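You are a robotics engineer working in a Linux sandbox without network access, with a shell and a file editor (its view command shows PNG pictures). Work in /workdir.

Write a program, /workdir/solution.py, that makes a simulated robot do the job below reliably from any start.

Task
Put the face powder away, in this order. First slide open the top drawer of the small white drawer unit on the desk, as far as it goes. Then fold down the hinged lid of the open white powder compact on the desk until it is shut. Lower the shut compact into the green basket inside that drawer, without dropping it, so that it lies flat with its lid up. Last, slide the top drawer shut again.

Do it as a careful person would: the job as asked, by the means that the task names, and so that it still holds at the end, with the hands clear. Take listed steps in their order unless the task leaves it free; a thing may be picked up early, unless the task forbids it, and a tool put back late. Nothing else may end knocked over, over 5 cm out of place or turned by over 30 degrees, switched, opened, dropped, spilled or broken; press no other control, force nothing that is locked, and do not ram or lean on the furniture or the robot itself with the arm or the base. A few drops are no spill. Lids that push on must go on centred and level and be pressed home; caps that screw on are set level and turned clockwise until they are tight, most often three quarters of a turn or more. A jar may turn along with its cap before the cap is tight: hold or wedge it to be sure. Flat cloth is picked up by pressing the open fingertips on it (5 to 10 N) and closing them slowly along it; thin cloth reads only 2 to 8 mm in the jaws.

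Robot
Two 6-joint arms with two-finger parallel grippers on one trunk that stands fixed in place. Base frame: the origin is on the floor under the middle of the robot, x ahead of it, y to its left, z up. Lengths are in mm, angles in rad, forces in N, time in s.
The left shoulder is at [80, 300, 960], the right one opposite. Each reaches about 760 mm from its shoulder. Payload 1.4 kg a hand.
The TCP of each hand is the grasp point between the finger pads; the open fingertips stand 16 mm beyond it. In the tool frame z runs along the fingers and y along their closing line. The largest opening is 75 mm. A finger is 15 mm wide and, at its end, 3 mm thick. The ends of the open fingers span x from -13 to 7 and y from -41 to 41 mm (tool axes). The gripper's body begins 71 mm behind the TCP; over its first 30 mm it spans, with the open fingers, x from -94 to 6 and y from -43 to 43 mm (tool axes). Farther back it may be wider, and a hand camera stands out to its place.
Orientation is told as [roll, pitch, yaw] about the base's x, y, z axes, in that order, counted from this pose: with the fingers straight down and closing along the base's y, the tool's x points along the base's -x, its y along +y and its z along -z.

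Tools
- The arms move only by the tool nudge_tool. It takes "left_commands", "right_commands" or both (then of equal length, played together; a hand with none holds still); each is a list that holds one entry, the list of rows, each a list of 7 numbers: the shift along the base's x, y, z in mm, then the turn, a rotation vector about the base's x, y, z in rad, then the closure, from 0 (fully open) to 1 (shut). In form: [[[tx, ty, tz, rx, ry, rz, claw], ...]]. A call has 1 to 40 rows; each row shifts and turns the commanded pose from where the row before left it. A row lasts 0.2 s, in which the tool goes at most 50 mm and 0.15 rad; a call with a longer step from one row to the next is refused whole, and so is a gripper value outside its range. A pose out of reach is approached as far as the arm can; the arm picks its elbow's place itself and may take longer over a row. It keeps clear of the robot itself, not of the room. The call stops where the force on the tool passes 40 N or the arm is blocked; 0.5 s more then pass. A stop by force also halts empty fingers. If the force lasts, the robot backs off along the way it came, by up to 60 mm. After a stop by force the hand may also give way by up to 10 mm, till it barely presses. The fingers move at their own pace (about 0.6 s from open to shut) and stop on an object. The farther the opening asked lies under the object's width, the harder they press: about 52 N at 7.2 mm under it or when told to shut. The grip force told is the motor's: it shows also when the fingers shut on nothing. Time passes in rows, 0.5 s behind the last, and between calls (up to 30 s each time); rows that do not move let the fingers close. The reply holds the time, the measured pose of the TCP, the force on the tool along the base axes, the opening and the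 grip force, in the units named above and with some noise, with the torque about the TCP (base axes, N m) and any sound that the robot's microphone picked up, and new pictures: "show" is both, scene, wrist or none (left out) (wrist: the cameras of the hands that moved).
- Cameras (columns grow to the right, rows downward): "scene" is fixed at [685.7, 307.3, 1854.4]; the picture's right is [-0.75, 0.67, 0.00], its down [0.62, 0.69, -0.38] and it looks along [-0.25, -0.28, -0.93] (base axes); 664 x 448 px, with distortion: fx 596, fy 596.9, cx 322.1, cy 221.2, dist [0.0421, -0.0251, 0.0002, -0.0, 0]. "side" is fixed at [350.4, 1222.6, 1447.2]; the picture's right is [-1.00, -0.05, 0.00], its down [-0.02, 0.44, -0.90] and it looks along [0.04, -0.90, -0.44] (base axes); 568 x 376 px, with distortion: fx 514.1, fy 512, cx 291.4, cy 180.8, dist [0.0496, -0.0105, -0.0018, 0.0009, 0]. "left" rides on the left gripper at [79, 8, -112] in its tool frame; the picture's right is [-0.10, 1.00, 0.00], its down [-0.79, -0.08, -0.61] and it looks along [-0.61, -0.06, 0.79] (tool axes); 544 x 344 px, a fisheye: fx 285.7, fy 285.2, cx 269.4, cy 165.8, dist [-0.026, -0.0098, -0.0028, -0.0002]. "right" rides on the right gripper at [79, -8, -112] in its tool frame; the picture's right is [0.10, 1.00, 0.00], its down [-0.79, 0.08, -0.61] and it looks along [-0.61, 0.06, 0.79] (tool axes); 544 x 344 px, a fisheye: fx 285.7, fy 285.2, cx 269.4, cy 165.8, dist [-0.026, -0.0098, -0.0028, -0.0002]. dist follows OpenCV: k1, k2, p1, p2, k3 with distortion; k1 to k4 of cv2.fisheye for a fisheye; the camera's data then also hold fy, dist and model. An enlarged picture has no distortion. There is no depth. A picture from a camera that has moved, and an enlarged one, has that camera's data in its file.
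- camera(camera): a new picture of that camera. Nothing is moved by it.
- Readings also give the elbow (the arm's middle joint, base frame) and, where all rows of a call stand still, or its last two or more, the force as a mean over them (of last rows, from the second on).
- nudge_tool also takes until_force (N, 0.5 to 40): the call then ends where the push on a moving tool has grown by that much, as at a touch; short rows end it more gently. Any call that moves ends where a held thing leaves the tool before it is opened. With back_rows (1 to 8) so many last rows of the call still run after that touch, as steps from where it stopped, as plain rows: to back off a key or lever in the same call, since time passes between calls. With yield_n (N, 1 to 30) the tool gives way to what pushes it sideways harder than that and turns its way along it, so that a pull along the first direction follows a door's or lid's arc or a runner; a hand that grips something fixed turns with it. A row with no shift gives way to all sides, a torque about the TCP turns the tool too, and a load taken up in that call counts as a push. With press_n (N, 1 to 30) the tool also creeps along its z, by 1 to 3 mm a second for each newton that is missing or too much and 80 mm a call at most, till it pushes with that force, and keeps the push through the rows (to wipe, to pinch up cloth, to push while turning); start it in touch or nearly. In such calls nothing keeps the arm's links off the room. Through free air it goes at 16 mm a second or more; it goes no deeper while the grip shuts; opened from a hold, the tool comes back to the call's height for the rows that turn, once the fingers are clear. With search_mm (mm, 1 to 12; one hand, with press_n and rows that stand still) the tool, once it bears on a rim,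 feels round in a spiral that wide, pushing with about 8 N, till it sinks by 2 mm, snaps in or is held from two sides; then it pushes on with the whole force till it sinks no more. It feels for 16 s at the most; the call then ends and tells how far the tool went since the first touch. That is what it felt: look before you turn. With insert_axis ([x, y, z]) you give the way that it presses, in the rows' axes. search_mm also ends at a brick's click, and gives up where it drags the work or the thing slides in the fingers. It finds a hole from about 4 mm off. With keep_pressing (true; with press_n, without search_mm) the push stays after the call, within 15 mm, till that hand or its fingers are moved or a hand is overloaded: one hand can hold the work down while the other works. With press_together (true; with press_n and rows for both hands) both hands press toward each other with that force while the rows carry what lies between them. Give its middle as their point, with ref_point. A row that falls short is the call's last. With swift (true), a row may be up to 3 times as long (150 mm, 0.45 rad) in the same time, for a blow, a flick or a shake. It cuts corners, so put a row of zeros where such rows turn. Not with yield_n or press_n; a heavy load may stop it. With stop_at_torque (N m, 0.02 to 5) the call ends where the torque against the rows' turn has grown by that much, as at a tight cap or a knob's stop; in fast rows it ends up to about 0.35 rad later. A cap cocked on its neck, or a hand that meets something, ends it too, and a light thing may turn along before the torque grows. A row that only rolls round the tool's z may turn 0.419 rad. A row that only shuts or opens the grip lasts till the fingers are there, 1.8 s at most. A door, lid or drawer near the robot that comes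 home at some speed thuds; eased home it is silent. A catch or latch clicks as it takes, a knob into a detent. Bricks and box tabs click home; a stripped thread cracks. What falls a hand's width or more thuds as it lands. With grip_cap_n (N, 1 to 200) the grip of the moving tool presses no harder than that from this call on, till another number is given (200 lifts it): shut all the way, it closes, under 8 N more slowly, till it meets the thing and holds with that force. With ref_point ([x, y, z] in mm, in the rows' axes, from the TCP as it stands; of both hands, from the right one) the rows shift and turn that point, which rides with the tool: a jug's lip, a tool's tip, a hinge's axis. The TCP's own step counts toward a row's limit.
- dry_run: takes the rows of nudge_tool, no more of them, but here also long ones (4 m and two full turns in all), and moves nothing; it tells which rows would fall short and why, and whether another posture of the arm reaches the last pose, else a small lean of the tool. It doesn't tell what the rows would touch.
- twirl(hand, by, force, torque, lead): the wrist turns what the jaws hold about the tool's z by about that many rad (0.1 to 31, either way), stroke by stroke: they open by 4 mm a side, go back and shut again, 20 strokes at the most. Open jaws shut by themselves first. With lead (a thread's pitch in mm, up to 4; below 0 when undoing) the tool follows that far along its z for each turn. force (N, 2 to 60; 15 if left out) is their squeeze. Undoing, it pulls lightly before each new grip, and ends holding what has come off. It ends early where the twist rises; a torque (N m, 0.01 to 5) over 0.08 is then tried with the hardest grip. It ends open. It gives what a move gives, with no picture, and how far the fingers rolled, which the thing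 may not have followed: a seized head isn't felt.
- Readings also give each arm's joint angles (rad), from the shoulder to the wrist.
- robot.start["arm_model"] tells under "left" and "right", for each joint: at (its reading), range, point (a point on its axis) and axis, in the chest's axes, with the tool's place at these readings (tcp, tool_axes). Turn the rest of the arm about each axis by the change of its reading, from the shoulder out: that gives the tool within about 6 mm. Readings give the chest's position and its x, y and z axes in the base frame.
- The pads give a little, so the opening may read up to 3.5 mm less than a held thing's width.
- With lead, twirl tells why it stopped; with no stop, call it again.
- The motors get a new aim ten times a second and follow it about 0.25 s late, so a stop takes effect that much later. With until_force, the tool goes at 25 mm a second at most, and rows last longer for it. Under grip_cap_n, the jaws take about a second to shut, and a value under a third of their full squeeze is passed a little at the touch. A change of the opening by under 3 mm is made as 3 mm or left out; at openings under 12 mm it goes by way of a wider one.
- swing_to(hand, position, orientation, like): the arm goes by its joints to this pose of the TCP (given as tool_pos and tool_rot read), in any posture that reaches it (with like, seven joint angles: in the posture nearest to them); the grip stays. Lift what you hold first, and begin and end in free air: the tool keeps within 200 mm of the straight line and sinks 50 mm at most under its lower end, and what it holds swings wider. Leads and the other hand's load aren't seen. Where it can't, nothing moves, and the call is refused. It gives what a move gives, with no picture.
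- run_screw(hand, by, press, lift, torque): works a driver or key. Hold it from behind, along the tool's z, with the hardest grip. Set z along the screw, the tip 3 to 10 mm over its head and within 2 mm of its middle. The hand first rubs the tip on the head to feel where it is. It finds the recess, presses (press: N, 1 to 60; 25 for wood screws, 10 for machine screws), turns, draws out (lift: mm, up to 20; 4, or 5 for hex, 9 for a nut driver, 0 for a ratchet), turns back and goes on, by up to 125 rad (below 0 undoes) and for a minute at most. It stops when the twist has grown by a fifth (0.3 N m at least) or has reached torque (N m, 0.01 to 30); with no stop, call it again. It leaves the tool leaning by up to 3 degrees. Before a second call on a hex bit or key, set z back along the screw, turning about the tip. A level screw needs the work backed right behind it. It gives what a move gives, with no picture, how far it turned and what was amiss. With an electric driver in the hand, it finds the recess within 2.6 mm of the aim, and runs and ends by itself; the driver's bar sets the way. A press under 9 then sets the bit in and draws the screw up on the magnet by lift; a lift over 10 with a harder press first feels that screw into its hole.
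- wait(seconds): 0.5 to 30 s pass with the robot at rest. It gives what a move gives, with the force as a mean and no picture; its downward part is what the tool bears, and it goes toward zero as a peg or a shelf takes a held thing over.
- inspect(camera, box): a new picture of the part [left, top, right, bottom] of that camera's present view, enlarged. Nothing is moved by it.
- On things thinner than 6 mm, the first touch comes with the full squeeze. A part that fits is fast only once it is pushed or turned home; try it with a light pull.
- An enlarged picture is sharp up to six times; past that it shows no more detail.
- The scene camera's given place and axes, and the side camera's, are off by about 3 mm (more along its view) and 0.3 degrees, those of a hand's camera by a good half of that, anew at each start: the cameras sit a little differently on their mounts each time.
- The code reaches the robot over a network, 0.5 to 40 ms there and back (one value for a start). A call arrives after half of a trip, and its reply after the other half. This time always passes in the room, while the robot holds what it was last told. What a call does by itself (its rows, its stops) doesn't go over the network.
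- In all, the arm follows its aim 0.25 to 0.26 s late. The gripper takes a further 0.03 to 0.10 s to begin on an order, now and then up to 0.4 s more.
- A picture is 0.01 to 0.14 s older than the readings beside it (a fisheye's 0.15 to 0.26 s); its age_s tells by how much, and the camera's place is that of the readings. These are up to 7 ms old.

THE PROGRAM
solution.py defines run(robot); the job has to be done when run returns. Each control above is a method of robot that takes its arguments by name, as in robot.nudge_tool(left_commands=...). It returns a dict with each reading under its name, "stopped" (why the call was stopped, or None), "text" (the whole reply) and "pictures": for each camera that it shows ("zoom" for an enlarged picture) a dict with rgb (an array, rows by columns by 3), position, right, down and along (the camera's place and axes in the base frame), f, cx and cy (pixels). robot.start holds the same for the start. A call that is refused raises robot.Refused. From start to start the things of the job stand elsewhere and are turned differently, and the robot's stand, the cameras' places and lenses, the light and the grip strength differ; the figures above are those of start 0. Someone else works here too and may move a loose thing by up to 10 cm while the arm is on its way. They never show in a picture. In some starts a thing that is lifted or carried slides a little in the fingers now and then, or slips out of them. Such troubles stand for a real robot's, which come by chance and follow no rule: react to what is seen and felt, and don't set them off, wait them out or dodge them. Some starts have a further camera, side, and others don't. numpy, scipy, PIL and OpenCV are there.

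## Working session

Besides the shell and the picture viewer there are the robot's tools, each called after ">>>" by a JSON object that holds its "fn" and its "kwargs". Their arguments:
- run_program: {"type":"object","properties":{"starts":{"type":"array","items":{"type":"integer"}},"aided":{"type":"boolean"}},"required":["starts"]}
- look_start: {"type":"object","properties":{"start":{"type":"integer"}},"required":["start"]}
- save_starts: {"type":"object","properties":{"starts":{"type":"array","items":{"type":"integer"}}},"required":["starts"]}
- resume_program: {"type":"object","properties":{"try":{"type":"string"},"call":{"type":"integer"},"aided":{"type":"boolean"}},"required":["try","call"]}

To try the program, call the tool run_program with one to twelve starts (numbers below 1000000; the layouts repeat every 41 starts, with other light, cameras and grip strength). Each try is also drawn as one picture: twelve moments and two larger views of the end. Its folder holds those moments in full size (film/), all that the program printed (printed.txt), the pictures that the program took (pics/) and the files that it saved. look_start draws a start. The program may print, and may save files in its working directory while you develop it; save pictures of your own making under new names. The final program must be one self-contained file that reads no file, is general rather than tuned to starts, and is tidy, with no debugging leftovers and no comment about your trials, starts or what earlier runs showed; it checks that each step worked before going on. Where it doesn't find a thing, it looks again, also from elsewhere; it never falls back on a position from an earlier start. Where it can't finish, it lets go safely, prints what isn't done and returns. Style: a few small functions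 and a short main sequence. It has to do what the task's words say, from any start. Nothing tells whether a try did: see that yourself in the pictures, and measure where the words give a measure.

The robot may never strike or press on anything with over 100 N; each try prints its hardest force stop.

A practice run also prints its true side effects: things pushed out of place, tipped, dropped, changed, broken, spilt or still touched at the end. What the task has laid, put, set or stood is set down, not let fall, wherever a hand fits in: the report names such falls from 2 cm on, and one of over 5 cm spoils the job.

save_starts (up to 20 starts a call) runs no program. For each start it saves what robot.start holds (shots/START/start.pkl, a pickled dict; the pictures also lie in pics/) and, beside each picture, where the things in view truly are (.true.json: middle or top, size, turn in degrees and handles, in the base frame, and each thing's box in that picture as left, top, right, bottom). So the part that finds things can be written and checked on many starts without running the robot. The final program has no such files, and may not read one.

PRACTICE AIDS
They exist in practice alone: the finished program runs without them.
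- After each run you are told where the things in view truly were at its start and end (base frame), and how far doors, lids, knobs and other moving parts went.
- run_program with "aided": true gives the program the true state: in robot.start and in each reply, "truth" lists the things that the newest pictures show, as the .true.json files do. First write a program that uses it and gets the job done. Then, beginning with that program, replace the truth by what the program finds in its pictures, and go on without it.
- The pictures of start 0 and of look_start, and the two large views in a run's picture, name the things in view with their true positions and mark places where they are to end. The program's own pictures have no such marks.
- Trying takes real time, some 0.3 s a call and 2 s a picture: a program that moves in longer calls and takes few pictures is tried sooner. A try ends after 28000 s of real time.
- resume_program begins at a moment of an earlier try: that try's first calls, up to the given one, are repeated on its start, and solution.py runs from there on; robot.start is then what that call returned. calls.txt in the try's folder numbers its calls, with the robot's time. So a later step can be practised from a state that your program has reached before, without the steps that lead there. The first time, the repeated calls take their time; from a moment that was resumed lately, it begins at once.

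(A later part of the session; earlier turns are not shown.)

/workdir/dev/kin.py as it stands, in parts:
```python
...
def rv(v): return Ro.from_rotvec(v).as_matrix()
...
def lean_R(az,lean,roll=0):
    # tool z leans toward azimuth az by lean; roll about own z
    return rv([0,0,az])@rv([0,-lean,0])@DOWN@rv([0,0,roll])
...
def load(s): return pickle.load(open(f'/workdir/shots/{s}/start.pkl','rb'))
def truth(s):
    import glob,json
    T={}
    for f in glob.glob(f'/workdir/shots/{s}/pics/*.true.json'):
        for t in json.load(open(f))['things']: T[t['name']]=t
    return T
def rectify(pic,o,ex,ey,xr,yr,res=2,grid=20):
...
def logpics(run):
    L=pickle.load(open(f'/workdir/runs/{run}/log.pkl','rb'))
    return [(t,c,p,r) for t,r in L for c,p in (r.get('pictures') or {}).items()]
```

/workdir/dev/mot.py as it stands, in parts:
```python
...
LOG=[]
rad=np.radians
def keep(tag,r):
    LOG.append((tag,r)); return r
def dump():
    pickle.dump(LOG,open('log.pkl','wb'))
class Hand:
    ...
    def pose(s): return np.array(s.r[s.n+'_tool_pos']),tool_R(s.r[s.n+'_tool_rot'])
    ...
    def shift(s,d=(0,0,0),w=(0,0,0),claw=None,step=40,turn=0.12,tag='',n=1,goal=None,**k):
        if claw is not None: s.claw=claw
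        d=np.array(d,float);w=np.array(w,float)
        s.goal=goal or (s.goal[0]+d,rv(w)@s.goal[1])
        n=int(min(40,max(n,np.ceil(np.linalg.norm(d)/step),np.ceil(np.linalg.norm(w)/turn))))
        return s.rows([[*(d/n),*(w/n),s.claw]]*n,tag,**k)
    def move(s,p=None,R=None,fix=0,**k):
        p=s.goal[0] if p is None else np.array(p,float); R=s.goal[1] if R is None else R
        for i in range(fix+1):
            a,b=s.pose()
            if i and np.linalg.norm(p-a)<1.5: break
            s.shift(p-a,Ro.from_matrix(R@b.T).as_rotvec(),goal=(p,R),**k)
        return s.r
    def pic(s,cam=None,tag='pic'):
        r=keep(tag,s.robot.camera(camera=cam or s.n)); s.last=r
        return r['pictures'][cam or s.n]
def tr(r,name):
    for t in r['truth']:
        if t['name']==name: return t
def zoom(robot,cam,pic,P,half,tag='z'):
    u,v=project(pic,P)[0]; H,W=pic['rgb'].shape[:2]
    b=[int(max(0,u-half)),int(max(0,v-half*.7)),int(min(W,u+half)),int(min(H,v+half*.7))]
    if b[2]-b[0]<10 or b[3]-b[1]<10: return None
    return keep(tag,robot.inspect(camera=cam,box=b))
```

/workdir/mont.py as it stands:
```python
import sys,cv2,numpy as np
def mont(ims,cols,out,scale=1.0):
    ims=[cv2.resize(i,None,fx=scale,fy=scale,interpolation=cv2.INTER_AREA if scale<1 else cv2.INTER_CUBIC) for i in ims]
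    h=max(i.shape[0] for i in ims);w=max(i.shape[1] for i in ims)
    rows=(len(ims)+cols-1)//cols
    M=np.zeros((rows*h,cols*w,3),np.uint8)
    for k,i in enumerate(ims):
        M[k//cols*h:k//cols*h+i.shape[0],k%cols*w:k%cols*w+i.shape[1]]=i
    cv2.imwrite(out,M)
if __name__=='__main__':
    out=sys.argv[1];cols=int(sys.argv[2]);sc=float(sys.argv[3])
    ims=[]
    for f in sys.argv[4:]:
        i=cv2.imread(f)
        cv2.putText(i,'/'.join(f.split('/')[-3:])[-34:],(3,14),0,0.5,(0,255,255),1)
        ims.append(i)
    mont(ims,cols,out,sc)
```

>>> {"fn": "resume_program", "kwargs": {"try": "runs/005_start0", "call": 37, "aided": true}}

```text
start 0: the program ran to its end; ended at 68 s after 40 calls; force stops 0; side effects: none; picture: runs/006_start0/film.png
truly, at the start (base frame, mm): face drawer middle [815.0, -249.0, 939.0], slid to 0.0 (shut 0.0, open 320.0); setting powder compact lid middle [400.0, 401.0, 758.0], turned to 100.0 degrees (shut 0.0, open 125.0); setting powder compact middle [366.0, 386.0, 724.0], turned -66.0 degrees; green basket middle [757.0, -213.0, 948.0], turned -45.0 degrees; champagne-cased red lipstick middle [571.0, -140.0, 772.0], turned -144.0 degrees; champagne-cased red lipstick cap middle [594.0, -169.0, 771.0], turned -144.0 degrees; rose lip tint middle [523.0, 97.0, 751.0], turned -140.0 degrees; lilac-cased currant lipstick middle [570.0, -142.0, 752.0], turned -136.0 degrees; lilac-cased currant lipstick cap middle [596.0, -168.0, 752.0], turned -136.0 degrees; clear lip gloss middle [579.0, 131.0, 752.0], turned -138.0 degrees; pale pink lip gloss middle [546.0, 94.0, 759.0], turned -141.0 degrees; mini lip gloss middle [518.0, 87.0, 738.0], turned -136.0 degrees; clear-capped coral lipstick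 sleeve middle [567.0, -114.0, 759.0], turned to 810.0 degrees (shut 0.0, open 810.0); clear-capped coral lipstick middle [580.0, -125.0, 761.0], turned 49.0 degrees; yellow lip oil middle [564.0, 98.0, 755.0], turned -145.0 degrees; white basket middle [629.0, 361.0, 748.0], turned -132.0 degrees
truly, at the end (base frame, mm): face drawer middle [589.0, -23.0, 939.0], slid to 320.0 (shut 0.0, open 320.0); setting powder compact lid middle [325.0, 372.0, 758.0], turned to 94.7 degrees (shut 0.0, open 125.0); setting powder compact middle [293.0, 360.0, 724.0], turned -71.0 degrees; green basket middle [531.0, 13.0, 948.0], turned -45.0 degrees; white basket middle [629.0, 361.0, 748.0], turned -132.0 degrees; contour palette lid middle [593.0, -123.0, 930.0], turned to -0.0 degrees (shut 0.0, open 125.0); contour palette middle [593.0, -123.0, 924.0], turned -135.0 degrees; clear lip gloss middle [579.0, 131.0, 752.0], turned -138.0 degrees; champagne-cased red lipstick middle [571.0, -140.0, 772.0], turned -144.0 degrees; bronze-cased brown lipstick middle [448.0, 63.0, 739.0], turned 136.0 degrees; pale pink lip gloss middle [546.0, 94.0, 759.0], turned -141.0 degrees; swatch board middle [566.0, 636.0, 723.0], turned -135.0 degrees; yellow lip oil middle [564.0, 98.0, 755.0], turned -145.0 degrees; peach shimmer lip gloss middle [594.0, 129.0, 764.0], turned -138.0 degrees; nude liquid lipstick middle [452.0, 45.0, 755.0], turned 162.0 degrees; orange liquid lipstick cap middle [586.0, 92.0, 762.0], turned 28.0 degrees
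truly, parts that move: face drawer slides from 0 (shut) to 320 (open) mm: 0 at the start, 0 to 320 on the way, 320 at the end; setting powder compact lid turns from 0 (shut) to 125 (open) degrees: 100 at the start, 94.7 to 100 on the way, 94.7 at the end; clear-capped coral lipstick sleeve turns from 0 (shut) to 810 (open) degrees: 810 at the start, 810 to 810 on the way, 810 at the end; clear-capped coral lipstick bullet slides from -1 (shut) to 34 (open) mm: 33 at the start, 33 to 33 on the way, 33 at the end; clear-capped dusky pink lipstick bullet slides from -1 (shut) to 23 (open) mm: 11 at the start, 11 to 11 on the way, 11 at the end; clear-capped dusky pink lipstick sleeve turns from 0 (shut) to 540 (open) degrees: 270 at the start, 270 to 270 on the way, 270 at the end; brown eyeshadow palette lid turns from 0 (shut) to 125 (open) degrees: -0 at the start, -0 to -0 on the way, -0 at the end; lip drawer slides from 0 (shut) to 320 (open) mm: 320 at the start, 320 to 320 on the way, 320 at the end
=0.0 
camtest t=49.1 p=[477.4 518.  772.6] err=[-2.6 -2.  52.6] rerr=[-0.4  0.5  0. ] F=[-0.2 -0.1  0.9] gap=74.9 g=0.0 stopped in row 13 (left hand): the force on the tool changed by as much as was asked; the commanded pose now lies on the row's line, as far along as the tool got
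up      t=50.0 p=[478.5 516.7 848.8] err=[-1.5 -3.3 48.8] rerr=[-0.5  0.7  0. ] F=[-1.4  0.9 -3.8] gap=74.9 g=0.0 
over    t=52.2 p=[398.4 419.9 865.7] err=[-1.6 -0.1  5.7] rerr=[ 0.4 -0.7  0.3] F=[-6.4 -1.9 -0.4] gap=0.0 g=33.4 
above   t=53.0 p=[418.3 408.  833.4] err=[-3.3 -1.8 -3.6] rerr=[-0.6  0.5 -0.4] F=[-3.6 -0.4 -0.7] gap=0.0 g=33.3 
above   t=53.7 p=[423.7 410.6 837.1] err=[2.1 0.8 0.1] rerr=[-0.1 -0.1 -0. ] F=[-4.1 -1.2 -1.4] gap=0.0 g=33.4 
behind  t=54.6 p=[425.1 410.3 791.7] err=[3.5 0.5 4.7] rerr=[ 0.  -0.7 -0.1] F=[-1.1 -0.7  2.7] gap=0.0 g=33.9 
behind  t=55.3 p=[421.4 410.9 787. ] err=[-0.2  1.1  0. ] rerr=[ 0.3 -0.1  0.2] F=[-3.8 -1.   1.8] gap=0.0 g=33.2 
push    t=56.5 p=[410.4 406.  780.1] err=[-0.1  0.9 -6.9] rerr=[ 0.   0.7 -0. ] F=[ 3.5  2.6 -0.5] gap=0.0 g=33.4 
    ([359.0, 384.0, 724.0], -66.0, 0) 99.2
push    t=57.6 p=[397.6 401.3 779.8] err=[-1.9  0.9 -7.2] rerr=[-0.1  1.  -0.1] F=[ 2.3  1.7 -1.4] gap=0.0 g=33.3 
    ([346.0, 379.0, 724.0], -67.0, 0) 98.8
push    t=58.7 p=[386.5 396.6 780.8] err=[-2.   1.  -6.2] rerr=[-0.1  0.8 -0.1] F=[ 3.5  2.  -2. ] gap=0.0 g=33.3 
    ([336.0, 375.0, 724.0], -68.0, 0) 98.4
push    t=60.1 p=[375.7 392.2 776.5] err=[-1.8  1.3 -5.5] rerr=[-0.1  0.9 -0. ] F=[ 2.5  1.3 -1.6] gap=0.0 g=33.6 
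    ([324.0, 371.0, 724.0], -69.0, 0) 97.8
push    t=61.4 p=[364.4 386.8 767.2] err=[-2.   0.6 -4.8] rerr=[-0.1  0.8 -0. ] F=[ 2.7  2.5 -0.4] gap=0.0 g=33.4 
    ([311.0, 366.0, 724.0], -70.0, 0) 97.0
push    t=62.9 p=[357.7 383.3 758.3] err=[2.3 1.8 1.3] rerr=[ 0.2 -0.2 -0.1] F=[0.1 1.6 3. ] gap=0.0 g=33.7 
    ([302.0, 363.0, 724.0], -71.0, 0) 95.7
press   t=65.6 p=[355.6 382.7 736.7] err=[ 0.2  1.2 24.7] rerr=[ 0.   0.  -0.1] F=[ 0.1 -0.6  0.4] gap=0.0 g=33.3 stopped in row 11 (left hand): the force on the tool changed by as much as was asked; the commanded pose now lies on the row's line, as far along as the tool got
    ([293.0, 360.0, 724.0], -71.0, 0) 94.7
up      t=66.5 p=[353.9 381.3 794.7] err=[-1.5 -0.2 22.7] rerr=[ 0.   0.3 -0.1] F=[ 0.   0.1 -1.8] gap=0.0 g=33.8 
    ([293.0, 360.0, 724.0], -71.0, 0) 94.7
up      t=67.7 p=[355.  383.  830.4] err=[-0.4  1.5 18.4] rerr=[-0.1  0.5  0.1] F=[-1.2 -0.6 -3. ] gap=74.6 g=0.0
```

```bash
cd /workdir; cat > solution.py <<'E'
import sys; sys.path.insert(0,'/workdir/dev')
from mot import *
def run(robot):
  try:
    L=Hand(robot,'left')
    for roll,claw in ((0,0),(90,0),(90,1)):
        L.move([400,400,900],lean_R(0,0,rad(roll)),claw=claw,fix=1)
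        L.shift(n=2)
        p=L.pose()[0]
        zoom(robot,'side',robot.start['pictures']['side'],p+[30,0,95],95,tag='z')
        LOG[-1][1]['pose']=L.pose()
        L.pic()
  finally:
    dump()
E
cat > /tmp/a.py <<'E'
import sys; sys.path.insert(0,'/workdir/dev')
from kin import *
for s in range(30):
    d=load(s); p=d['pictures']['side']; print(s,p['position'],p['along'].round(2),p['f'],p['rgb'].shape[:2],d['pictures']['scene']['rgb'].shape[:2],d['pictures']['left']['f'],d['pictures']['left']['rgb'].shape[:2])
E
python3 /tmp/a.py | head -16
```

```text
0 [ 350.4 1222.6 1447.2] [ 0.04 -0.9  -0.44] 514.1 (376, 568) (448, 664) 285.7 (344, 544)
1 [ 702.8  802.5 1187.4] [-0.27 -0.91 -0.32] 374.1 (376, 568) (448, 664) 285.7 (344, 544)
2 [1260.2  179.  1300.9] [-0.92 -0.19 -0.35] 518.4 (376, 568) (448, 664) 285.7 (344, 544)
3 [ 849.1 1176.4 1229.7] [-0.37 -0.89 -0.25] 518.4 (376, 568) (448, 664) 285.7 (344, 544)
4 [ 827.8  683.1 1332.1] [-0.44 -0.77 -0.47] 411.3 (376, 568) (448, 664) 285.7 (344, 544)
5 [1084.   609.4 1171.7] [-0.7  -0.68 -0.22] 483.6 (376, 568) (448, 664) 285.7 (344, 544)
6 [1011.4  734.2 1293.6] [-0.55 -0.72 -0.42] 414.7 (376, 568) (448, 664) 285.7 (344, 544)
7 [ 959.9  645.  1330.3] [-0.45 -0.75 -0.49] 393.3 (376, 568) (448, 664) 285.7 (344, 544)
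8 [1000.8  991.5 1212.6] [-0.5  -0.84 -0.21] 518.4 (376, 568) (448, 664) 285.7 (344, 544)
9 [1156.   907.  1447.4] [-0.58 -0.7  -0.41] 518.4 (376, 568) (448, 664) 285.7 (344, 544)
10 [ 810.8  795.9 1279.2] [-0.38 -0.82 -0.42] 383.4 (376, 568) (448, 664) 285.7 (344, 544)
11 [  -5.6  575.  1204.4] [ 0.65 -0.62 -0.43] 518.4 (376, 568) (448, 664) 285.7 (344, 544)
12 [1303.8  383.  1342.3] [-0.88 -0.28 -0.39] 518.4 (376, 568) (448, 664) 285.7 (344, 544)
13 [-268.9  969.7 1203. ] [ 0.55 -0.79 -0.25] 518.4 (376, 568) (448, 664) 285.7 (344, 544)
14 [ 655.9  844.9 1223.7] [-0.26 -0.89 -0.37] 369.8 (376, 568) (448, 664) 285.7 (344, 544)
15 [1193.2  378.1 1147.8] [-0.88 -0.44 -0.2 ] 472.2 (376, 568) (448, 664) 285.7 (344, 544)
```

>>> {"fn": "run_program", "kwargs": {"starts": [1]}}

```text
start 1: the program ran to its end; ended at 10 s after 14 calls; force stops 0; side effects: none; picture: runs/007_start1/film.png
truly, at the start (base frame, mm): face drawer middle [850.0, -285.0, 939.0], slid to 0.0 (shut 0.0, open 320.0); setting powder compact lid middle [471.0, 257.0, 758.0], turned to 100.0 degrees (shut 0.0, open 125.0); setting powder compact middle [436.0, 267.0, 724.0], turned -106.0 degrees; green basket middle [839.0, -214.0, 948.0], turned 137.0 degrees; champagne-cased red lipstick middle [607.0, -175.0, 772.0], turned -144.0 degrees; lilac-cased currant lipstick middle [605.0, -177.0, 752.0], turned -136.0 degrees; champagne-cased red lipstick cap middle [629.0, -204.0, 771.0], turned -144.0 degrees; navy-cased mocha lipstick cap middle [516.0, -92.0, 740.0], turned -152.0 degrees; clear-capped coral lipstick cap middle [588.0, -137.0, 756.0], turned 49.0 degrees; clear-capped coral lipstick bullet middle [587.0, -136.0, 757.0], slid to 33.0 (shut -1.0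, open 34.0); clear-capped coral lipstick sleeve middle [602.0, -149.0, 759.0], turned to 810.0 degrees (shut 0.0, open 810.0); pink-cased rose lipstick cap middle [469.0, -49.0, 760.0], turned -141.0 degrees; lilac-cased currant lipstick cap middle [631.0, -204.0, 752.0], turned -136.0 degrees; clear-capped coral lipstick middle [615.0, -160.0, 761.0], turned 49.0 degrees; navy-cased mocha lipstick middle [500.0, -63.0, 740.0], turned -152.0 degrees; red liquid lipstick middle [626.0, -146.0, 754.0], turned -137.0 degrees
truly, at the end (base frame, mm): face drawer middle [850.0, -285.0, 939.0], slid to 0.0 (shut 0.0, open 320.0); setting powder compact lid middle [471.0, 257.0, 758.0], turned to 100.0 degrees (shut 0.0, open 125.0); setting powder compact middle [436.0, 267.0, 724.0], turned -106.0 degrees; green basket middle [839.0, -214.0, 948.0], turned 137.0 degrees; champagne-cased red lipstick middle [607.0, -175.0, 772.0], turned -144.0 degrees; lilac-cased currant lipstick middle [605.0, -177.0, 752.0], turned -136.0 degrees; champagne-cased red lipstick cap middle [629.0, -204.0, 771.0], turned -144.0 degrees; navy-cased mocha lipstick cap middle [516.0, -92.0, 740.0], turned -152.0 degrees; clear-capped coral lipstick cap middle [588.0, -137.0, 756.0], turned 49.0 degrees; clear-capped coral lipstick bullet middle [587.0, -136.0, 757.0], slid to 33.0 (shut -1.0, open 34.0); clear-capped coral lipstick sleeve middle [602.0, -149.0, 759.0], turned to 810.0 degrees (shut 0.0, open 810.0); pink-cased rose lipstick cap middle [469.0, -49.0, 760.0], turned -141.0 degrees; lilac-cased currant lipstick cap middle [631.0, -204.0, 752.0], turned -136.0 degrees; clear-capped coral lipstick middle [615.0, -160.0, 761.0], turned 49.0 degrees; navy-cased mocha lipstick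 middle [500.0, -63.0, 740.0], turned -152.0 degrees; red liquid lipstick middle [626.0, -146.0, 754.0], turned -137.0 degrees
truly, parts that move: face drawer slides from 0 (shut) to 320 (open) mm: 0 at the start, 0 to 0 on the way, 0 at the end; setting powder compact lid turns from 0 (shut) to 125 (open) degrees: 100 at the start, 100 to 100 on the way, 100 at the end; clear-capped coral lipstick bullet slides from -1 (shut) to 34 (open) mm: 33 at the start, 33 to 33 on the way, 33 at the end; clear-capped coral lipstick sleeve turns from 0 (shut) to 810 (open) degrees: 810 at the start, 810 to 810 on the way, 810 at the end
        t=1.2 p=[399.5 399.6 902.6] err=[-0.5 -0.4  2.6] rerr=[0.4 0.  0.1] F=[-7.3 -2.5 -1.6] gap=75.1 g=0.0 
        t=1.9 p=[400.2 399.2 901.4] err=[ 0.2 -0.8  1.4] rerr=[-0.2 -0.2  0.2] F=[-0.1 -0.2  0.1] gap=75.1 g=0.0 
        t=2.9 p=[400.1 399.5 901.3] err=[ 0.1 -0.5  1.3] rerr=[-0.2 -0.1  0.2] F=[-2.1 -1.8  0.4] gap=75.1 g=0.0  left_mean force: [-2.94, -1.58, 0.04] right_mean force: [-0.04, 0.12, -0.26]
        t=6.3 p=[399.9 400.6 893.1] err=[-0.1  0.6 -6.9] rerr=[-0.1  0.9  0.1] F=[ 4.6  1.1 -0.1] gap=75.1 g=0.1 
        t=7.0 p=[399.7 400.6 899.9] err=[-0.3  0.6 -0.1] rerr=[-0.  -0.1 -0. ] F=[ 2.8  0.2 -2.1] gap=75.1 g=0.1 
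        t=8.0 p=[399.8 400.5 899.7] err=[-0.2  0.5 -0.3] rerr=[ 0.  0. -0.] F=[ 3.2  1.9 -0.4] gap=75.1 g=0.1  left_mean force: [2.78, 1.12, -0.56] right_mean force: [0.04, -0.27, -0.06]
        t=9.2 p=[400.5 399.5 900. ] err=[ 0.5 -0.5  0. ] rerr=[ 0.1 -0.2 -0.2] F=[ 3.3  1.5 -0.8] gap=0.0 g=42.9 
        t=10.2 p=[400.5 399.4 899.9] err=[ 0.5 -0.6 -0.1] rerr=[ 0.1 -0.2 -0.2] F=[2.5 1.2 1.2] gap=0.0 g=43.3  left_mean force: [2.66, 0.59, -0.26] right_mean force: [0.04, 0.25, 0.41]
```

```bash
cd /workdir; cat > /tmp/a.py <<'E'
import sys; sys.path.insert(0,'/workdir/dev'); sys.path.insert(0,'/workdir')
from kin import *
from mont import mont
P=[x for x in logpics('007_start1') if x[1]=='zoom']
ims=[]
for k,(t,c,p,r) in enumerate(P):
    o,R=r['pose']
    p['rgb']=np.clip((p['rgb']/255.)**0.6*255,0,255).astype(np.uint8)
    if k==0: ims.append(rectify(p,o,R[:,0],-R[:,2],(-160,120),(-40,240),2))
    else:
        ey=R[:,1]*np.sign(R[0,1])*-1
        ims.append(rectify(p,o,ey,-R[:,2],(-130,130),(-40,240),2))
mont(ims,3,'/tmp/m.png')
E
python3 /tmp/a.py
```

```text
(no output)
```

View /tmp/m.png

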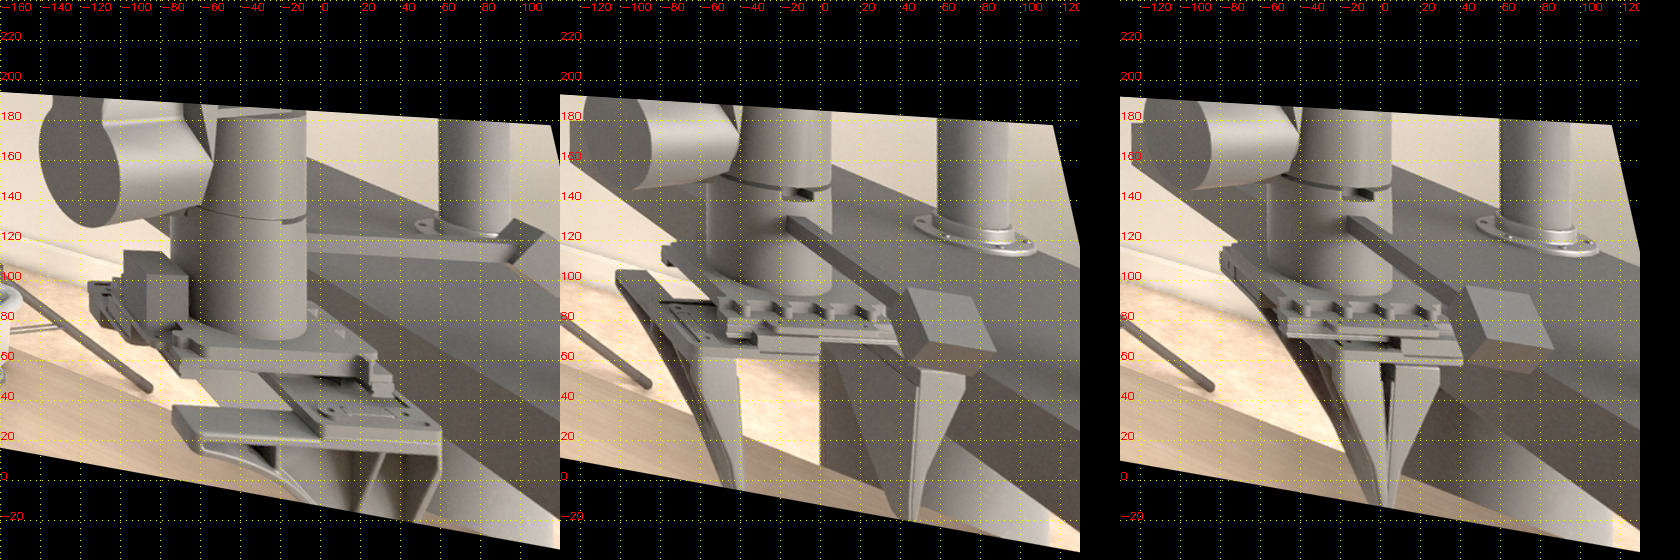

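```bash
cd /workdir; cat > dev/place_study.py <<'E'
import sys; sys.path.insert(0,'/workdir/dev')
from kin import *
from scipy.optimize import differential_evolution
np.set_printoptions(precision=1,suppress=True)
ax=np.array([-1,1,0])/2**.5; lat=np.array([1,1,0])/2**.5
def seg(a,b,n): return np.linspace(a,b,n)
def fingers(gap):
    P=[]
    for s in(-1,1):
        prof=[(16,-13,3),(0,-22,6),(-15,-33,10),(-35,-55,18),(-58,-94,27)]
        for (z0,x0,t0),(z1,x1,t1) in zip(prof,prof[1:]):
            for k in np.linspace(0,1,5):
                z,x,t=z0+(z1-z0)*k,x0+(x1-x0)*k,t0+(t1-t0)*k
                for xx in np.linspace(x,7,5): P+= [[xx,s*gap/2,z],[xx,s*(gap/2+t),z]]
    return np.array(P)
def camera():
    A=np.array([[-.1,1,0],[-.79,-.08,-.61],[-.61,-.06,.79]])
    g=np.array(np.meshgrid(*[[-13,0,13]]*3)).reshape(3,-1).T
    return np.vstack([[86,9,-121]+g@A,seg([-13,0,-115],[75,8,-115],20),seg([6,-43,-71],[6,43,-71],5)])
F=fingers(66);C=camera()
def rbox(p,hx,hy,r):
    q=np.abs(p[:,:2])-np.c_[hx-r+0*p[:,0],hy-r+0*p[:,0]]
    return np.linalg.norm(np.maximum(q,0),axis=1)+np.minimum(q.max(1),0)-r
def wall(d,z,top,half):
    a=np.abs(d)-half; b=z-top
    return np.hypot(np.maximum(a,0),np.maximum(b,0))+np.minimum(np.maximum(a,b),0)
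def reach(p,R):
    w=p+R@[-44,0,-166.7]-[60,300,960]
    az=np.arctan2(w[1],w[0]); e=np.array([np.cos(az),np.sin(az),0])
    z=R[:,2]; b=np.array([z@e,z[2]]); b/=np.linalg.norm(b); f=np.array([-b[1],b[0]])
    j4=np.array([w@e-20,w[2]])-73.8*b-40*f
    return np.linalg.norm(j4)
def clear(x,g,gy,h,detail=False,tilt=0):
    R=lean_R(x[2],x[3],x[5]); d=x[4]
    p=np.array([g[0]+x[0],g[1]+x[1],922+2+16*np.cos(x[3])+7*np.sin(x[3])+30*abs(R[2,1])])
    B=rv([0,0,gy]); D=np.array([ax,lat,[0,0,1]]).T
    out=[]
    for S in (F,C):
        W=p+S@R.T
        q=(W-g*[1,1,0])@B; k=np.clip((976-q[:,2])/56,0,1)*9
        cb=wall(rbox(q,61-k,78-k,16),q[:,2],976,2).min()
        q=(W-h*[1,1,0])@D
        cd=wall(rbox(q+[228,0,0],200,137,20),q[:,2],986,6).min()
        hd=(np.linalg.norm(np.c_[q[:,0],np.maximum(np.abs(q[:,1])-45,0),q[:,2]-954],axis=1)-4).min()
        out+=[cb,min(cd,hd)]
    y=R[:,1]*[1,1,0];y/=np.linalg.norm(y); f=np.array([y[1],-y[0],0])
    cc=p+f*(d+6); K=np.array([cc+a*f*30+b*y*33 for a in(-1,1) for b in(-1,1)])
    out.append(-rbox((K-g*[1,1,0])@B,51,68,10).max())
    out.append(512-reach(p,R))
    if detail: return np.array(out)
    return -min(out[0]+5,out[1],out[2],out[3],out[4],out[5]*2+6)
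if __name__=='__main__':
  for s in range(30):
    T=truth(s)
    if 'green basket' not in T: continue
    h=np.array(T['face drawer']['handles'][0])+320*ax; g=np.array(T['green basket']['centre'])+320*ax; gy=np.radians(T['green basket']['yaw'])
    r=differential_evolution(clear,[(-50,50),(-50,50),(-1.5,.5),(0.1,.9),(-5,15),(-1e-3,1e-3)],args=(g,gy,h),seed=0,maxiter=40,popsize=10,polish=False)
    x=r.x
    print(s,f'{-r.fun:5.1f}','xy',x[:2],'az,lean',np.degrees(x[2:4]),'radial',round(np.degrees(np.arctan2(g[1]-300,g[0]-60))),'byaw',(T['green basket']['yaw']+135)%180-135,'d',round(x[4]),clear(x,g,gy,h,True))
E
python3 dev/place_study.py
```

```text
0  20.9 xy [-10.6  18.2] az,lean [-45.   19.9] radial -31 byaw -45.0 d 14 [16.6 61.2 31.4 24.3 20.9 28.6]
1  13.1 xy [-10.8  20.2] az,lean [-43.   30.1] radial -27 byaw -43.0 d 9 [ 8.1 23.3 23.8 13.1 13.9  3.7]
3  21.0 xy [-11.3   5.5] az,lean [-45.   29.2] radial -39 byaw -45.0 d 6 [16.1 27.3 25.5 26.  21.  66.8]
4  16.1 xy [-0.6  1.4] az,lean [21.9 39.9] radial -32 byaw 28.0 d -5 [11.4 38.4 16.1 21.7 16.3  5.2]
6   9.5 xy [-18.9  25.4] az,lean [-39.2  26.1] radial -20 byaw 41.0 d 2 [ 4.6  9.5 26.6 21.3  9.5  3. ]
7   9.2 xy [-18.3  29.1] az,lean [-55.8  29.2] radial -23 byaw 33.0 d 2 [ 4.2 22.  24.4 27.3 10.7  1.8]
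8  15.7 xy [-17.6  17.3] az,lean [-66.4  23.2] radial -36 byaw -69.0 d 13 [10.7 40.4 28.4 16.  16.3  5.1]
9  11.6 xy [-27.1  30.4] az,lean [-50.5  12.3] radial -42 byaw 41.0 d 12 [ 6.6 12.6 35.7 36.  14.2  4. ]
10  10.7 xy [-26.5  23.9] az,lean [-36.8  24.8] radial -33 byaw -130.0 d 11 [ 5.7 13.5 27.6 20.3 14.1  2.5]
11  11.8 xy [-30.9  31. ] az,lean [-40.6  11.5] radial -34 byaw -134.0 d 15 [ 6.8 19.3 34.8 29.  12.9  5.8]
12  20.9 xy [-11.8  14.2] az,lean [-68.   22.6] radial -25 byaw -68.0 d 12 [15.9 24.1 30.  22.5 21.  30. ]
13  21.0 xy [-9.1 11.9] az,lean [-54.   26.8] radial -39 byaw -54.0 d 9 [16.8 40.8 27.  23.6 21.  33.3]
14  13.5 xy [4.2 4.3] az,lean [20.  37.2] radial -29 byaw 20.0 d -5 [15.1 30.2 24.4 13.5 14.4  6.2]
15  11.4 xy [-33.7  27.9] az,lean [-40.7  14.7] radial -34 byaw -130.0 d 13 [ 6.4 34.4 33.4 39.  12.5  2.7]
16  12.0 xy [-13.5  12.5] az,lean [-64.3  25. ] radial -33 byaw -78.0 d 11 [ 7.  44.6 27.3 12.1 12.7  3.1]
17  21.0 xy [-2.   0.3] az,lean [-58.   27.2] radial -33 byaw -58.0 d -5 [18.8 35.8 32.6 24.2 21.  26.8]
18  11.1 xy [-17.1  21. ] az,lean [-39.9  21.2] radial -23 byaw 44.0 d 7 [ 6.1 47.4 32.3 20.9 11.3  4.6]
19  21.0 xy [-9.2  4.4] az,lean [-35.1  29.4] radial -30 byaw -35.0 d 4 [18.2 21.7 25.9 29.6 21.  33. ]
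20  19.6 xy [-7.7  9. ] az,lean [-68.5  28.8] radial -26 byaw -71.0 d 5 [14.8 19.9 25.6 19.7 19.6  6.9]
21  21.0 xy [-18.    8.1] az,lean [-34.9  15.7] radial -32 byaw -35.0 d 13 [18.7 40.1 35.1 29.9 21.  13. ]
22  21.0 xy [-10.4   3.9] az,lean [-35.9  10. ] radial -31 byaw -36.0 d 5 [20.  38.  45.2 44.8 21.  21.5]
23  19.4 xy [-8.1  6.3] az,lean [-59.5  33.8] radial -23 byaw -60.0 d 4 [14.4 30.  21.3 19.4 20.6  6.8]
24  12.3 xy [-19.4  16.6] az,lean [-38.5   5.9] radial -31 byaw -130.0 d 5 [ 7.3 41.7 38.1 48.7 16.7  7.3]
25  21.0 xy [-8.4  4.7] az,lean [-33.   29.5] radial -31 byaw -33.0 d 4 [19.1 30.7 25.9 31.6 21.  42.6]
26  21.0 xy [-4.  -0.4] az,lean [-44.9  30.9] radial -34 byaw -45.0 d -3 [16.5 25.3 27.6 23.5 21.  21.3]
27  21.0 xy [-4.  -0.4] az,lean [-44.9  30.9] radial -34 byaw -45.0 d -3 [16.5 25.3 27.6 23.5 21.  21.3]
28  21.0 xy [-2.   1.1] az,lean [-35.   25.6] radial -39 byaw -35.0 d -4 [20.4 30.1 33.9 31.7 21.  34.8]
29   8.9 xy [-13.2  18.1] az,lean [-33.6  34.5] radial -34 byaw -132.0 d -5 [ 3.9 44.7 20.5 17.2  9.1  3.1]
```

```bash
cd /workdir; sed -i 's/-73.8\*b-40\*f/-73.8*b/' dev/place_study.py; sed -i 's/(-1e-3,1e-3)\]/(-TILT,TILT)]/; s/^F=fingers/TILT=float(sys.argv[1]) if len(sys.argv)>1 else 1e-3\nF=fingers/; s/np.degrees(x\[2:4\])/np.degrees(x[[2,3,5]])/' dev/place_study.py; python3 dev/place_study.py 0.001 > /tmp/o1 & python3 dev/place_study.py 0.4 > /tmp/o2; wait; cat /tmp/o1; echo; awk '$2<9' /tmp/o2
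```

```text
0  19.4 xy [-15.5  12.9] az,lean [-45.1  24.1  -0.1] radial -31 byaw -45.0 d 14 [14.4 53.9 28.2 19.4 20.6  6.9]
1   7.1 xy [-24.3   4. ] az,lean [-40.9  37.5  -0. ] radial -27 byaw -43.0 d 10 [ 2.2 46.1 18.1  8.6 15.2  0.6]
3  21.0 xy [-2.4  0.6] az,lean [-45.   30.4   0. ] radial -39 byaw -45.0 d -4 [18.3 34.4 28.3 33.1 21.  22.9]
4   8.9 xy [-7.1 23.2] az,lean [-53.6  34.6  -0. ] radial -32 byaw 28.0 d -4 [ 3.9 16.3 20.3 18.8  9.1  2. ]
6   6.8 xy [-2.4 12.3] az,lean [-39.6  40.3   0. ] radial -20 byaw 41.0 d -3 [ 1.8  6.8 17.2 21.4  6.8  2. ]
7   6.5 xy [-3.9 16. ] az,lean [-49.1  42.3   0. ] radial -23 byaw 33.0 d 10 [ 1.5 23.3 13.3  9.1  6.5  0.4]
8   9.6 xy [-19.1  12.2] az,lean [-64.  33.   0.] radial -36 byaw -69.0 d 11 [ 4.6 36.6 21.5  9.6 17.5  2. ]
9  11.1 xy [-19.7  26.5] az,lean [-42.6  23.8   0. ] radial -42 byaw 41.0 d 5 [ 6.1 11.1 28.4 31.9 11.1  4.3]
10   8.3 xy [-17.9  18.2] az,lean [-35.6  36.1   0. ] radial -33 byaw -130.0 d -3 [ 3.3 12.3 18.9 12.2 13.1  1.5]
11  11.0 xy [-24.8  20.6] az,lean [-50.1  23.5   0. ] radial -34 byaw -134.0 d 4 [ 6.  18.2 28.7 23.2 11.6  3.5]
12  19.3 xy [-9.9 10.8] az,lean [-65.2  28.2  -0. ] radial -25 byaw -68.0 d 8 [14.3 23.1 25.6 19.8 19.4  6.8]
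13  20.9 xy [-9.1  7.3] az,lean [-53.8  31.    0.1] radial -39 byaw -54.0 d 5 [16.  37.9 23.8 21.  20.9  8.5]
14   7.6 xy [-4.3 25.2] az,lean [-59.8  36.8  -0. ] radial -29 byaw 20.0 d -1 [ 2.6 26.5 18.2 20.3  7.7  0.8]
15  10.4 xy [-27.8  23.4] az,lean [-39.9  25.9  -0. ] radial -34 byaw -130.0 d 8 [ 5.4 29.8 26.9 31.1 16.1  2.4]
16   6.7 xy [-11.8   5.5] az,lean [-58.8  35.7   0.1] radial -33 byaw -78.0 d 3 [ 1.8 46.7 19.3  6.7 11.5  2.3]
17  21.0 xy [0.1 3. ] az,lean [-58.   35.3  -0. ] radial -33 byaw -58.0 d -4 [16.6 28.9 22.3 21.  21.  17.5]
18   9.2 xy [-17.1  23.2] az,lean [-38.   30.3   0. ] radial -23 byaw 44.0 d 0 [ 4.2 47.1 23.7 17.5  9.5  2.4]
19  21.0 xy [-5.4  3.2] az,lean [-35.   34.1  -0. ] radial -30 byaw -35.0 d 0 [17.2 22.7 22.1 22.3 21.   9.5]
20  13.7 xy [-3.4 -0.1] az,lean [-62.8  39.9  -0. ] radial -26 byaw -71.0 d -4 [ 8.7 21.6 15.5 13.7 15.2  3.9]
21  18.7 xy [-14.5  16.4] az,lean [-35.1  23.5  -0. ] radial -32 byaw -35.0 d 14 [13.8 46.6 28.4 18.7 19.7  6.6]
22  20.9 xy [-2.9  7.8] az,lean [-36.   23.1   0. ] radial -31 byaw -36.0 d 1 [16.8 27.7 34.  31.5 20.9 31. ]
23  11.0 xy [-9.7  1.2] az,lean [-57.6  43.4  -0. ] radial -23 byaw -60.0 d 7 [ 6.  30.7 11.9 11.  12.9  2.8]
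24  11.7 xy [-33.5  27. ] az,lean [-43.6  11.9  -0. ] radial -31 byaw -130.0 d 13 [ 6.7 24.1 34.7 31.5 12.   7.7]
25  20.9 xy [-9.7  2.5] az,lean [-32.9  31.3   0.1] radial -31 byaw -33.0 d 4 [16.3 29.7 24.  28.1 20.9 10.5]
26  18.3 xy [-2.3 -4. ] az,lean [-44.9  37.4   0. ] radial -34 byaw -45.0 d -5 [13.3 23.9 21.6 18.5 18.5  6.2]
27  18.3 xy [-2.3 -4. ] az,lean [-44.9  37.4   0. ] radial -34 byaw -45.0 d -5 [13.3 23.9 21.6 18.5 18.5  6.2]
28  21.0 xy [-10.8   9.3] az,lean [-35.1  27.8  -0.1] radial -39 byaw -35.0 d 8 [16.5 25.6 26.2 27.8 21.  14.9]
29   5.4 xy [-18.5  17. ] az,lean [-41.3  42.5  -0. ] radial -34 byaw -132.0 d 7 [ 0.4 43.4 12.9  5.7 17.1  0.5]

14   7.5 xy [-8.2  5.4] az,lean [-63.1  42.1 -19.9] radial -29 byaw 20.0 d 9 [ 2.5 39.5 10.5  9.5  9.   2.8]
29   5.9 xy [-12.6  23. ] az,lean [-34.   42.7  10.6] radial -34 byaw -132.0 d 7 [ 0.9 44.5 11.1  7.   9.2  0.6]
```

```bash
cd /workdir; cat > solution.py <<'E'
import sys; sys.path.insert(0,'/workdir/dev')
from mot import *
Z=np.array([0,0,1.])
def unit(v): return v/np.linalg.norm(v)
def st(robot,cam='side'):
    r=robot.camera(camera=cam)
    c=tr(r,'setting powder compact');l=tr(r,'setting powder compact lid')
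    print('   ',c and (c['centre'],c['yaw'],c['tilt']),l and l['now'])
    return r
def state(r):
    c=np.array(tr(r,'setting powder compact')['centre']); piv=np.array(tr(r,'setting powder compact lid')['pivot'])
    return c,piv,unit((c-piv)*[1,1,0])
def run(robot):
  try:
    L=Hand(robot,'left');Rh=Hand(robot,'right',0.4)
    Rh.shift([0,0,100],tag='up')
    Rh.move([450,-150,1080],lean_R(rad(20),rad(60),rad(45)),tag='r2')
    Rh.move([350,-300,980],lean_R(0,rad(10)),tag='r2')
    r=st(robot); side=r['pictures']['side']
    c,piv,f=state(r); a=np.cross(Z,f)
    def lidframe(f,phi):
        up=f*np.cos(phi)+Z*np.sin(phi); a=np.cross(Z,f); return np.c_[a,np.cross(up,a),up]
    M=lidframe(f,rad(100))
    z=lean_R(rad(15),rad(10))[:,2]; y=unit(M[:,1]-z*(z@M[:,1]))
    G=np.c_[np.cross(y,z),y,z]
    if G[:,0]@[-1,-.3,0]<0: G=G*[-1,-1,1]
    p=piv+M[:,2]*52
    L.move(p-z*70,G,claw=0.35,fix=1,tag='over');L.pic()
    L.move(p,G,fix=1,step=15,tag='down');L.pic()
    zoom(robot,'side',side,c+[0,0,40],60)
    L.shift(claw=1,n=3,grip_cap_n=20,tag='grip');st(robot);L.pic()
    zoom(robot,'side',side,c+[0,0,40],60)
    p,G=L.pose()
    n=G[:,1]*np.sign(G[:,1]@M[:,1]); a=unit(a-n*(a@n)); M=np.c_[a,n,np.cross(a,n)]
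    rel=M.T@G; off=np.array([0,0,52.])
    f2=np.array([0,1.,0]) if rel[0,0]<0 else np.array([0,-1.,0])
    f2=-f2
    piv2=np.array([410,350,728.])-30*f2
    M2=lidframe(f2,rad(95)); print(M2@rel)
    L.move(piv2+M2@off+[0,0,8],M2@rel,step=20,tag='turn');st(robot)
    for phi in (80,65,50,40):
        M2=lidframe(f2,rad(phi)); L.move(piv2+M2@off-[0,0,2],M2@rel,step=10,tag='fold');st(robot)
    L.pic();zoom(robot,'side',side,piv2+[0,0,40],60)
    L.shift(claw=0.8,n=2,tag='open');st(robot)
    L.shift(M2[:,2]*50,step=20,tag='out');r=st(robot)
    c,piv,f=state(r)
    L.move(piv+f*42+[0,0,90],lean_R(rad(10),rad(20)),claw=1,fix=1,tag='over');L.pic()
    for i in range(3):
        L.shift([0,0,-18],step=6,tag='press');st(robot)
    L.shift([0,0,-45],until_force=10,step=3,tag='press');st(robot)
    zoom(robot,'side',side,c+[0,0,30],50)
    L.shift([0,0,-20],step=4,tag='more');st(robot)
    L.shift([0,0,90],tag='up');st(robot)
    zoom(robot,'side',side,c+[0,0,10],40)
    L.shift([0,0,20],claw=0,n=3,tag='up');L.pic()
    keep('z',robot.inspect(camera='left',box=[150,20,400,230]))
  finally:
    dump()
E
```

```text
(no output)
```

>>> {"fn": "resume_program", "kwargs": {"try": "runs/005_start0", "call": 37, "aided": true}}

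```text
start 0: the program ran to its end; ended at 74 s after 51 calls; force stops 0; side effects: none; picture: runs/008_start0/film.png
truly, at the start (base frame, mm): face drawer middle [815.0, -249.0, 939.0], slid to 0.0 (shut 0.0, open 320.0); setting powder compact lid middle [400.0, 401.0, 758.0], turned to 100.0 degrees (shut 0.0, open 125.0); setting powder compact middle [366.0, 386.0, 724.0], turned -66.0 degrees; green basket middle [757.0, -213.0, 948.0], turned -45.0 degrees; champagne-cased red lipstick middle [571.0, -140.0, 772.0], turned -144.0 degrees; champagne-cased red lipstick cap middle [594.0, -169.0, 771.0], turned -144.0 degrees; rose lip tint middle [523.0, 97.0, 751.0], turned -140.0 degrees; lilac-cased currant lipstick middle [570.0, -142.0, 752.0], turned -136.0 degrees; lilac-cased currant lipstick cap middle [596.0, -168.0, 752.0], turned -136.0 degrees; clear lip gloss middle [579.0, 131.0, 752.0], turned -138.0 degrees; pale pink lip gloss middle [546.0, 94.0, 759.0], turned -141.0 degrees; mini lip gloss middle [518.0, 87.0, 738.0], turned -136.0 degrees; clear-capped coral lipstick sleeve middle [567.0, -114.0, 759.0], turned to 810.0 degrees (shut 0.0, open 810.0); clear-capped coral lipstick middle [580.0, -125.0, 761.0], turned 49.0 degrees; yellow lip oil middle [564.0, 98.0, 755.0], turned -145.0 degrees; white basket middle [629.0, 361.0, 748.0], turned -132.0 degrees
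truly, at the end (base frame, mm): face drawer middle [612.0, -47.0, 939.0], slid to 286.7 (shut 0.0, open 320.0); setting powder compact lid middle [466.0, 351.0, 733.0], turned to 4.4 degrees (shut 0.0, open 125.0); setting powder compact middle [466.0, 351.0, 724.0], turned -1.0 degrees; green basket middle [556.0, -12.0, 948.0], turned -45.0 degrees; white basket middle [629.0, 361.0, 748.0], turned -132.0 degrees; clear lip gloss middle [579.0, 131.0, 752.0], turned -138.0 degrees; peach shimmer lip gloss middle [594.0, 129.0, 764.0], turned -138.0 degrees; yellow lip oil middle [564.0, 98.0, 755.0], turned -145.0 degrees; pale pink lip gloss middle [546.0, 94.0, 759.0], turned -141.0 degrees; orange liquid lipstick cap middle [586.0, 92.0, 762.0], turned 28.0 degrees; gloss basket middle [565.0, 89.0, 756.0], turned -138.0 degrees; lip balm tube middle [527.0, 68.0, 762.0], turned -142.0 degrees; bronze-cased brown lipstick middle [448.0, 63.0, 739.0], turned 136.0 degrees; rose lip tint cap middle [533.0, 84.0, 752.0], turned -140.0 degrees; clear lip gloss cap middle [592.0, 116.0, 752.0], turned -138.0 degrees; nude liquid lipstick middle [452.0, 45.0, 755.0], turned 162.0 degrees
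truly, parts that move: face drawer slides from 0 (shut) to 320 (open) mm: 0 at the start, 0 to 320 on the way, 286.7 at the end; setting powder compact lid turns from 0 (shut) to 125 (open) degrees: 100 at the start, 3.1 to 100 on the way, 4.4 at the end; clear-capped coral lipstick sleeve turns from 0 (shut) to 810 (open) degrees: 810 at the start, 810 to 810 on the way, 810 at the end; blush compact lid turns from 0 (shut) to 125 (open) degrees: -0 at the start, -0 to -0 on the way, -0 at the end; contour palette lid turns from 0 (shut) to 125 (open) degrees: -0 at the start, -0 to -0 on the way, -0 at the end
 ] err=[1.8 0.8 1.8] rerr=[-1.2 -0.1  0.4] F=[0.9 0.5 0.2] gap=3.1 g=22.3 
    ([453.0, 348.0, 725.0], 0.0, 1) 79.9
fold    t=56.6 p=[409.9 357.  773.5] err=[-0.1 -1.   0.4] rerr=[ 0.  -0.5 -0.1] F=[-1.3  0.4  3.4] gap=3.1 g=22.7 
    ([453.0, 347.0, 725.0], -1.0, 1) 64.3
fold    t=57.7 p=[408.6 347.7 765.3] err=[-1.4  1.1 -0.5] rerr=[-0.2  0.1 -0. ] F=[-0.8 -0.2  1.1] gap=3.1 g=23.1 
    ([453.0, 349.0, 725.0], -1.0, 1) 48.9
fold    t=58.7 p=[409.7 340.6 758.4] err=[-0.3  0.4 -1. ] rerr=[-0.1 -0.2  0.6] F=[-5.2  4.2  2.9] gap=3.1 g=22.7 
    ([455.0, 349.0, 725.0], -1.0, 1) 38.9
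open    t=60.2 p=[410.  341.3 758.8] err=[ 0.   1.1 -0.6] rerr=[-0.2 -0.2  0.7] F=[-0.2 -0.1 -0.2] gap=15.1 g=0.1  left_mean force: [0.29, -0.1, 0.04] right_mean force: [-1.71, 0.49, -0.27]
    ([455.0, 348.0, 724.0], -1.0, 0) 38.9
out     t=61.4 p=[404.3 321.6 784.1] err=[-5.7 19.7 -7.5] rerr=[1.4 1.5 3.1] F=[-6.   9.3  0.7] gap=15.1 g=0.1  the left forearm leant on something, up to 13 N: 
    ([455.0, 348.0, 724.0], -1.0, 0) 38.9
over    t=63.5 p=[460.2 316.5 819.8] err=[  5.2 -19.5   1.8] rerr=[ 0.2 -2.3 -0.8] F=[ 7.6 -1.  -1.8] gap=0.0 g=9.1  the left forearm leant on something, up to 7 N: 
over    t=64.2 p=[453.2 335.2 818.9] err=[-1.8 -0.8  0.9] rerr=[ 0.1 -0.7 -0.1] F=[-0.6 -0.2 -1.5] gap=0.0 g=8.7 
press   t=65.3 p=[457.5 336.3 807.7] err=[2.5 0.3 7.7] rerr=[ 0.2 -1.3  0. ] F=[0.1 0.4 2.5] gap=0.0 g=9.0 
    ([455.0, 348.0, 724.0], -1.0, 0) 38.9
press   t=66.5 p=[458.  335.7 789.9] err=[ 3.  -0.3  7.9] rerr=[ 0.2 -1.4  0. ] F=[ 0.  -0.7  2. ] gap=0.0 g=8.7 
    ([455.0, 348.0, 724.0], -1.0, 0) 38.9
press   t=67.6 p=[459.1 336.2 773.9] err=[4.1 0.2 9.9] rerr=[ 0.3 -1.6  0. ] F=[0.  0.9 1.7] gap=0.0 g=9.2 
    ([455.0, 350.0, 724.0], -1.0, 0) 27.0
press   t=70.6 p=[463.9 336.1 753.1] err=[ 8.9  0.1 34.1] rerr=[ 0.3 -2.4 -0.1] F=[-0.1  0.1  2.4] gap=0.0 g=8.8 stopped in row 12 (left hand): the force on the tool changed by as much as was asked; the commanded pose now lies on the row's line, as far along as the tool got
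    ([459.0, 351.0, 724.0], -1.0, 0) 4.3
more    t=72.1 p=[471.7 337.5 750.6] err=[16.7  1.5 51.6] rerr=[ 0.5 -4.2 -0. ] F=[-7.3 -0.9 11.7] gap=0.0 g=8.7 
    ([467.0, 351.0, 724.0], -1.0, 0) 3.1
up      t=73.3 p=[460.  335.  815.4] err=[ 5.  -1.  26.4] rerr=[ 0.3 -1.5 -0.2] F=[ 0.7  0.3 -2. ] gap=0.0 g=8.9 
    ([466.0, 351.0, 724.0], -1.0, 0) 4.4
up      t=74.4 p=[457.8 335.3 833.1] err=[ 2.8 -0.7 24.1] rerr=[ 0.2 -1.  -0.1] F=[-0.4  0.1 -2.6] gap=74.6 g=0.0
```

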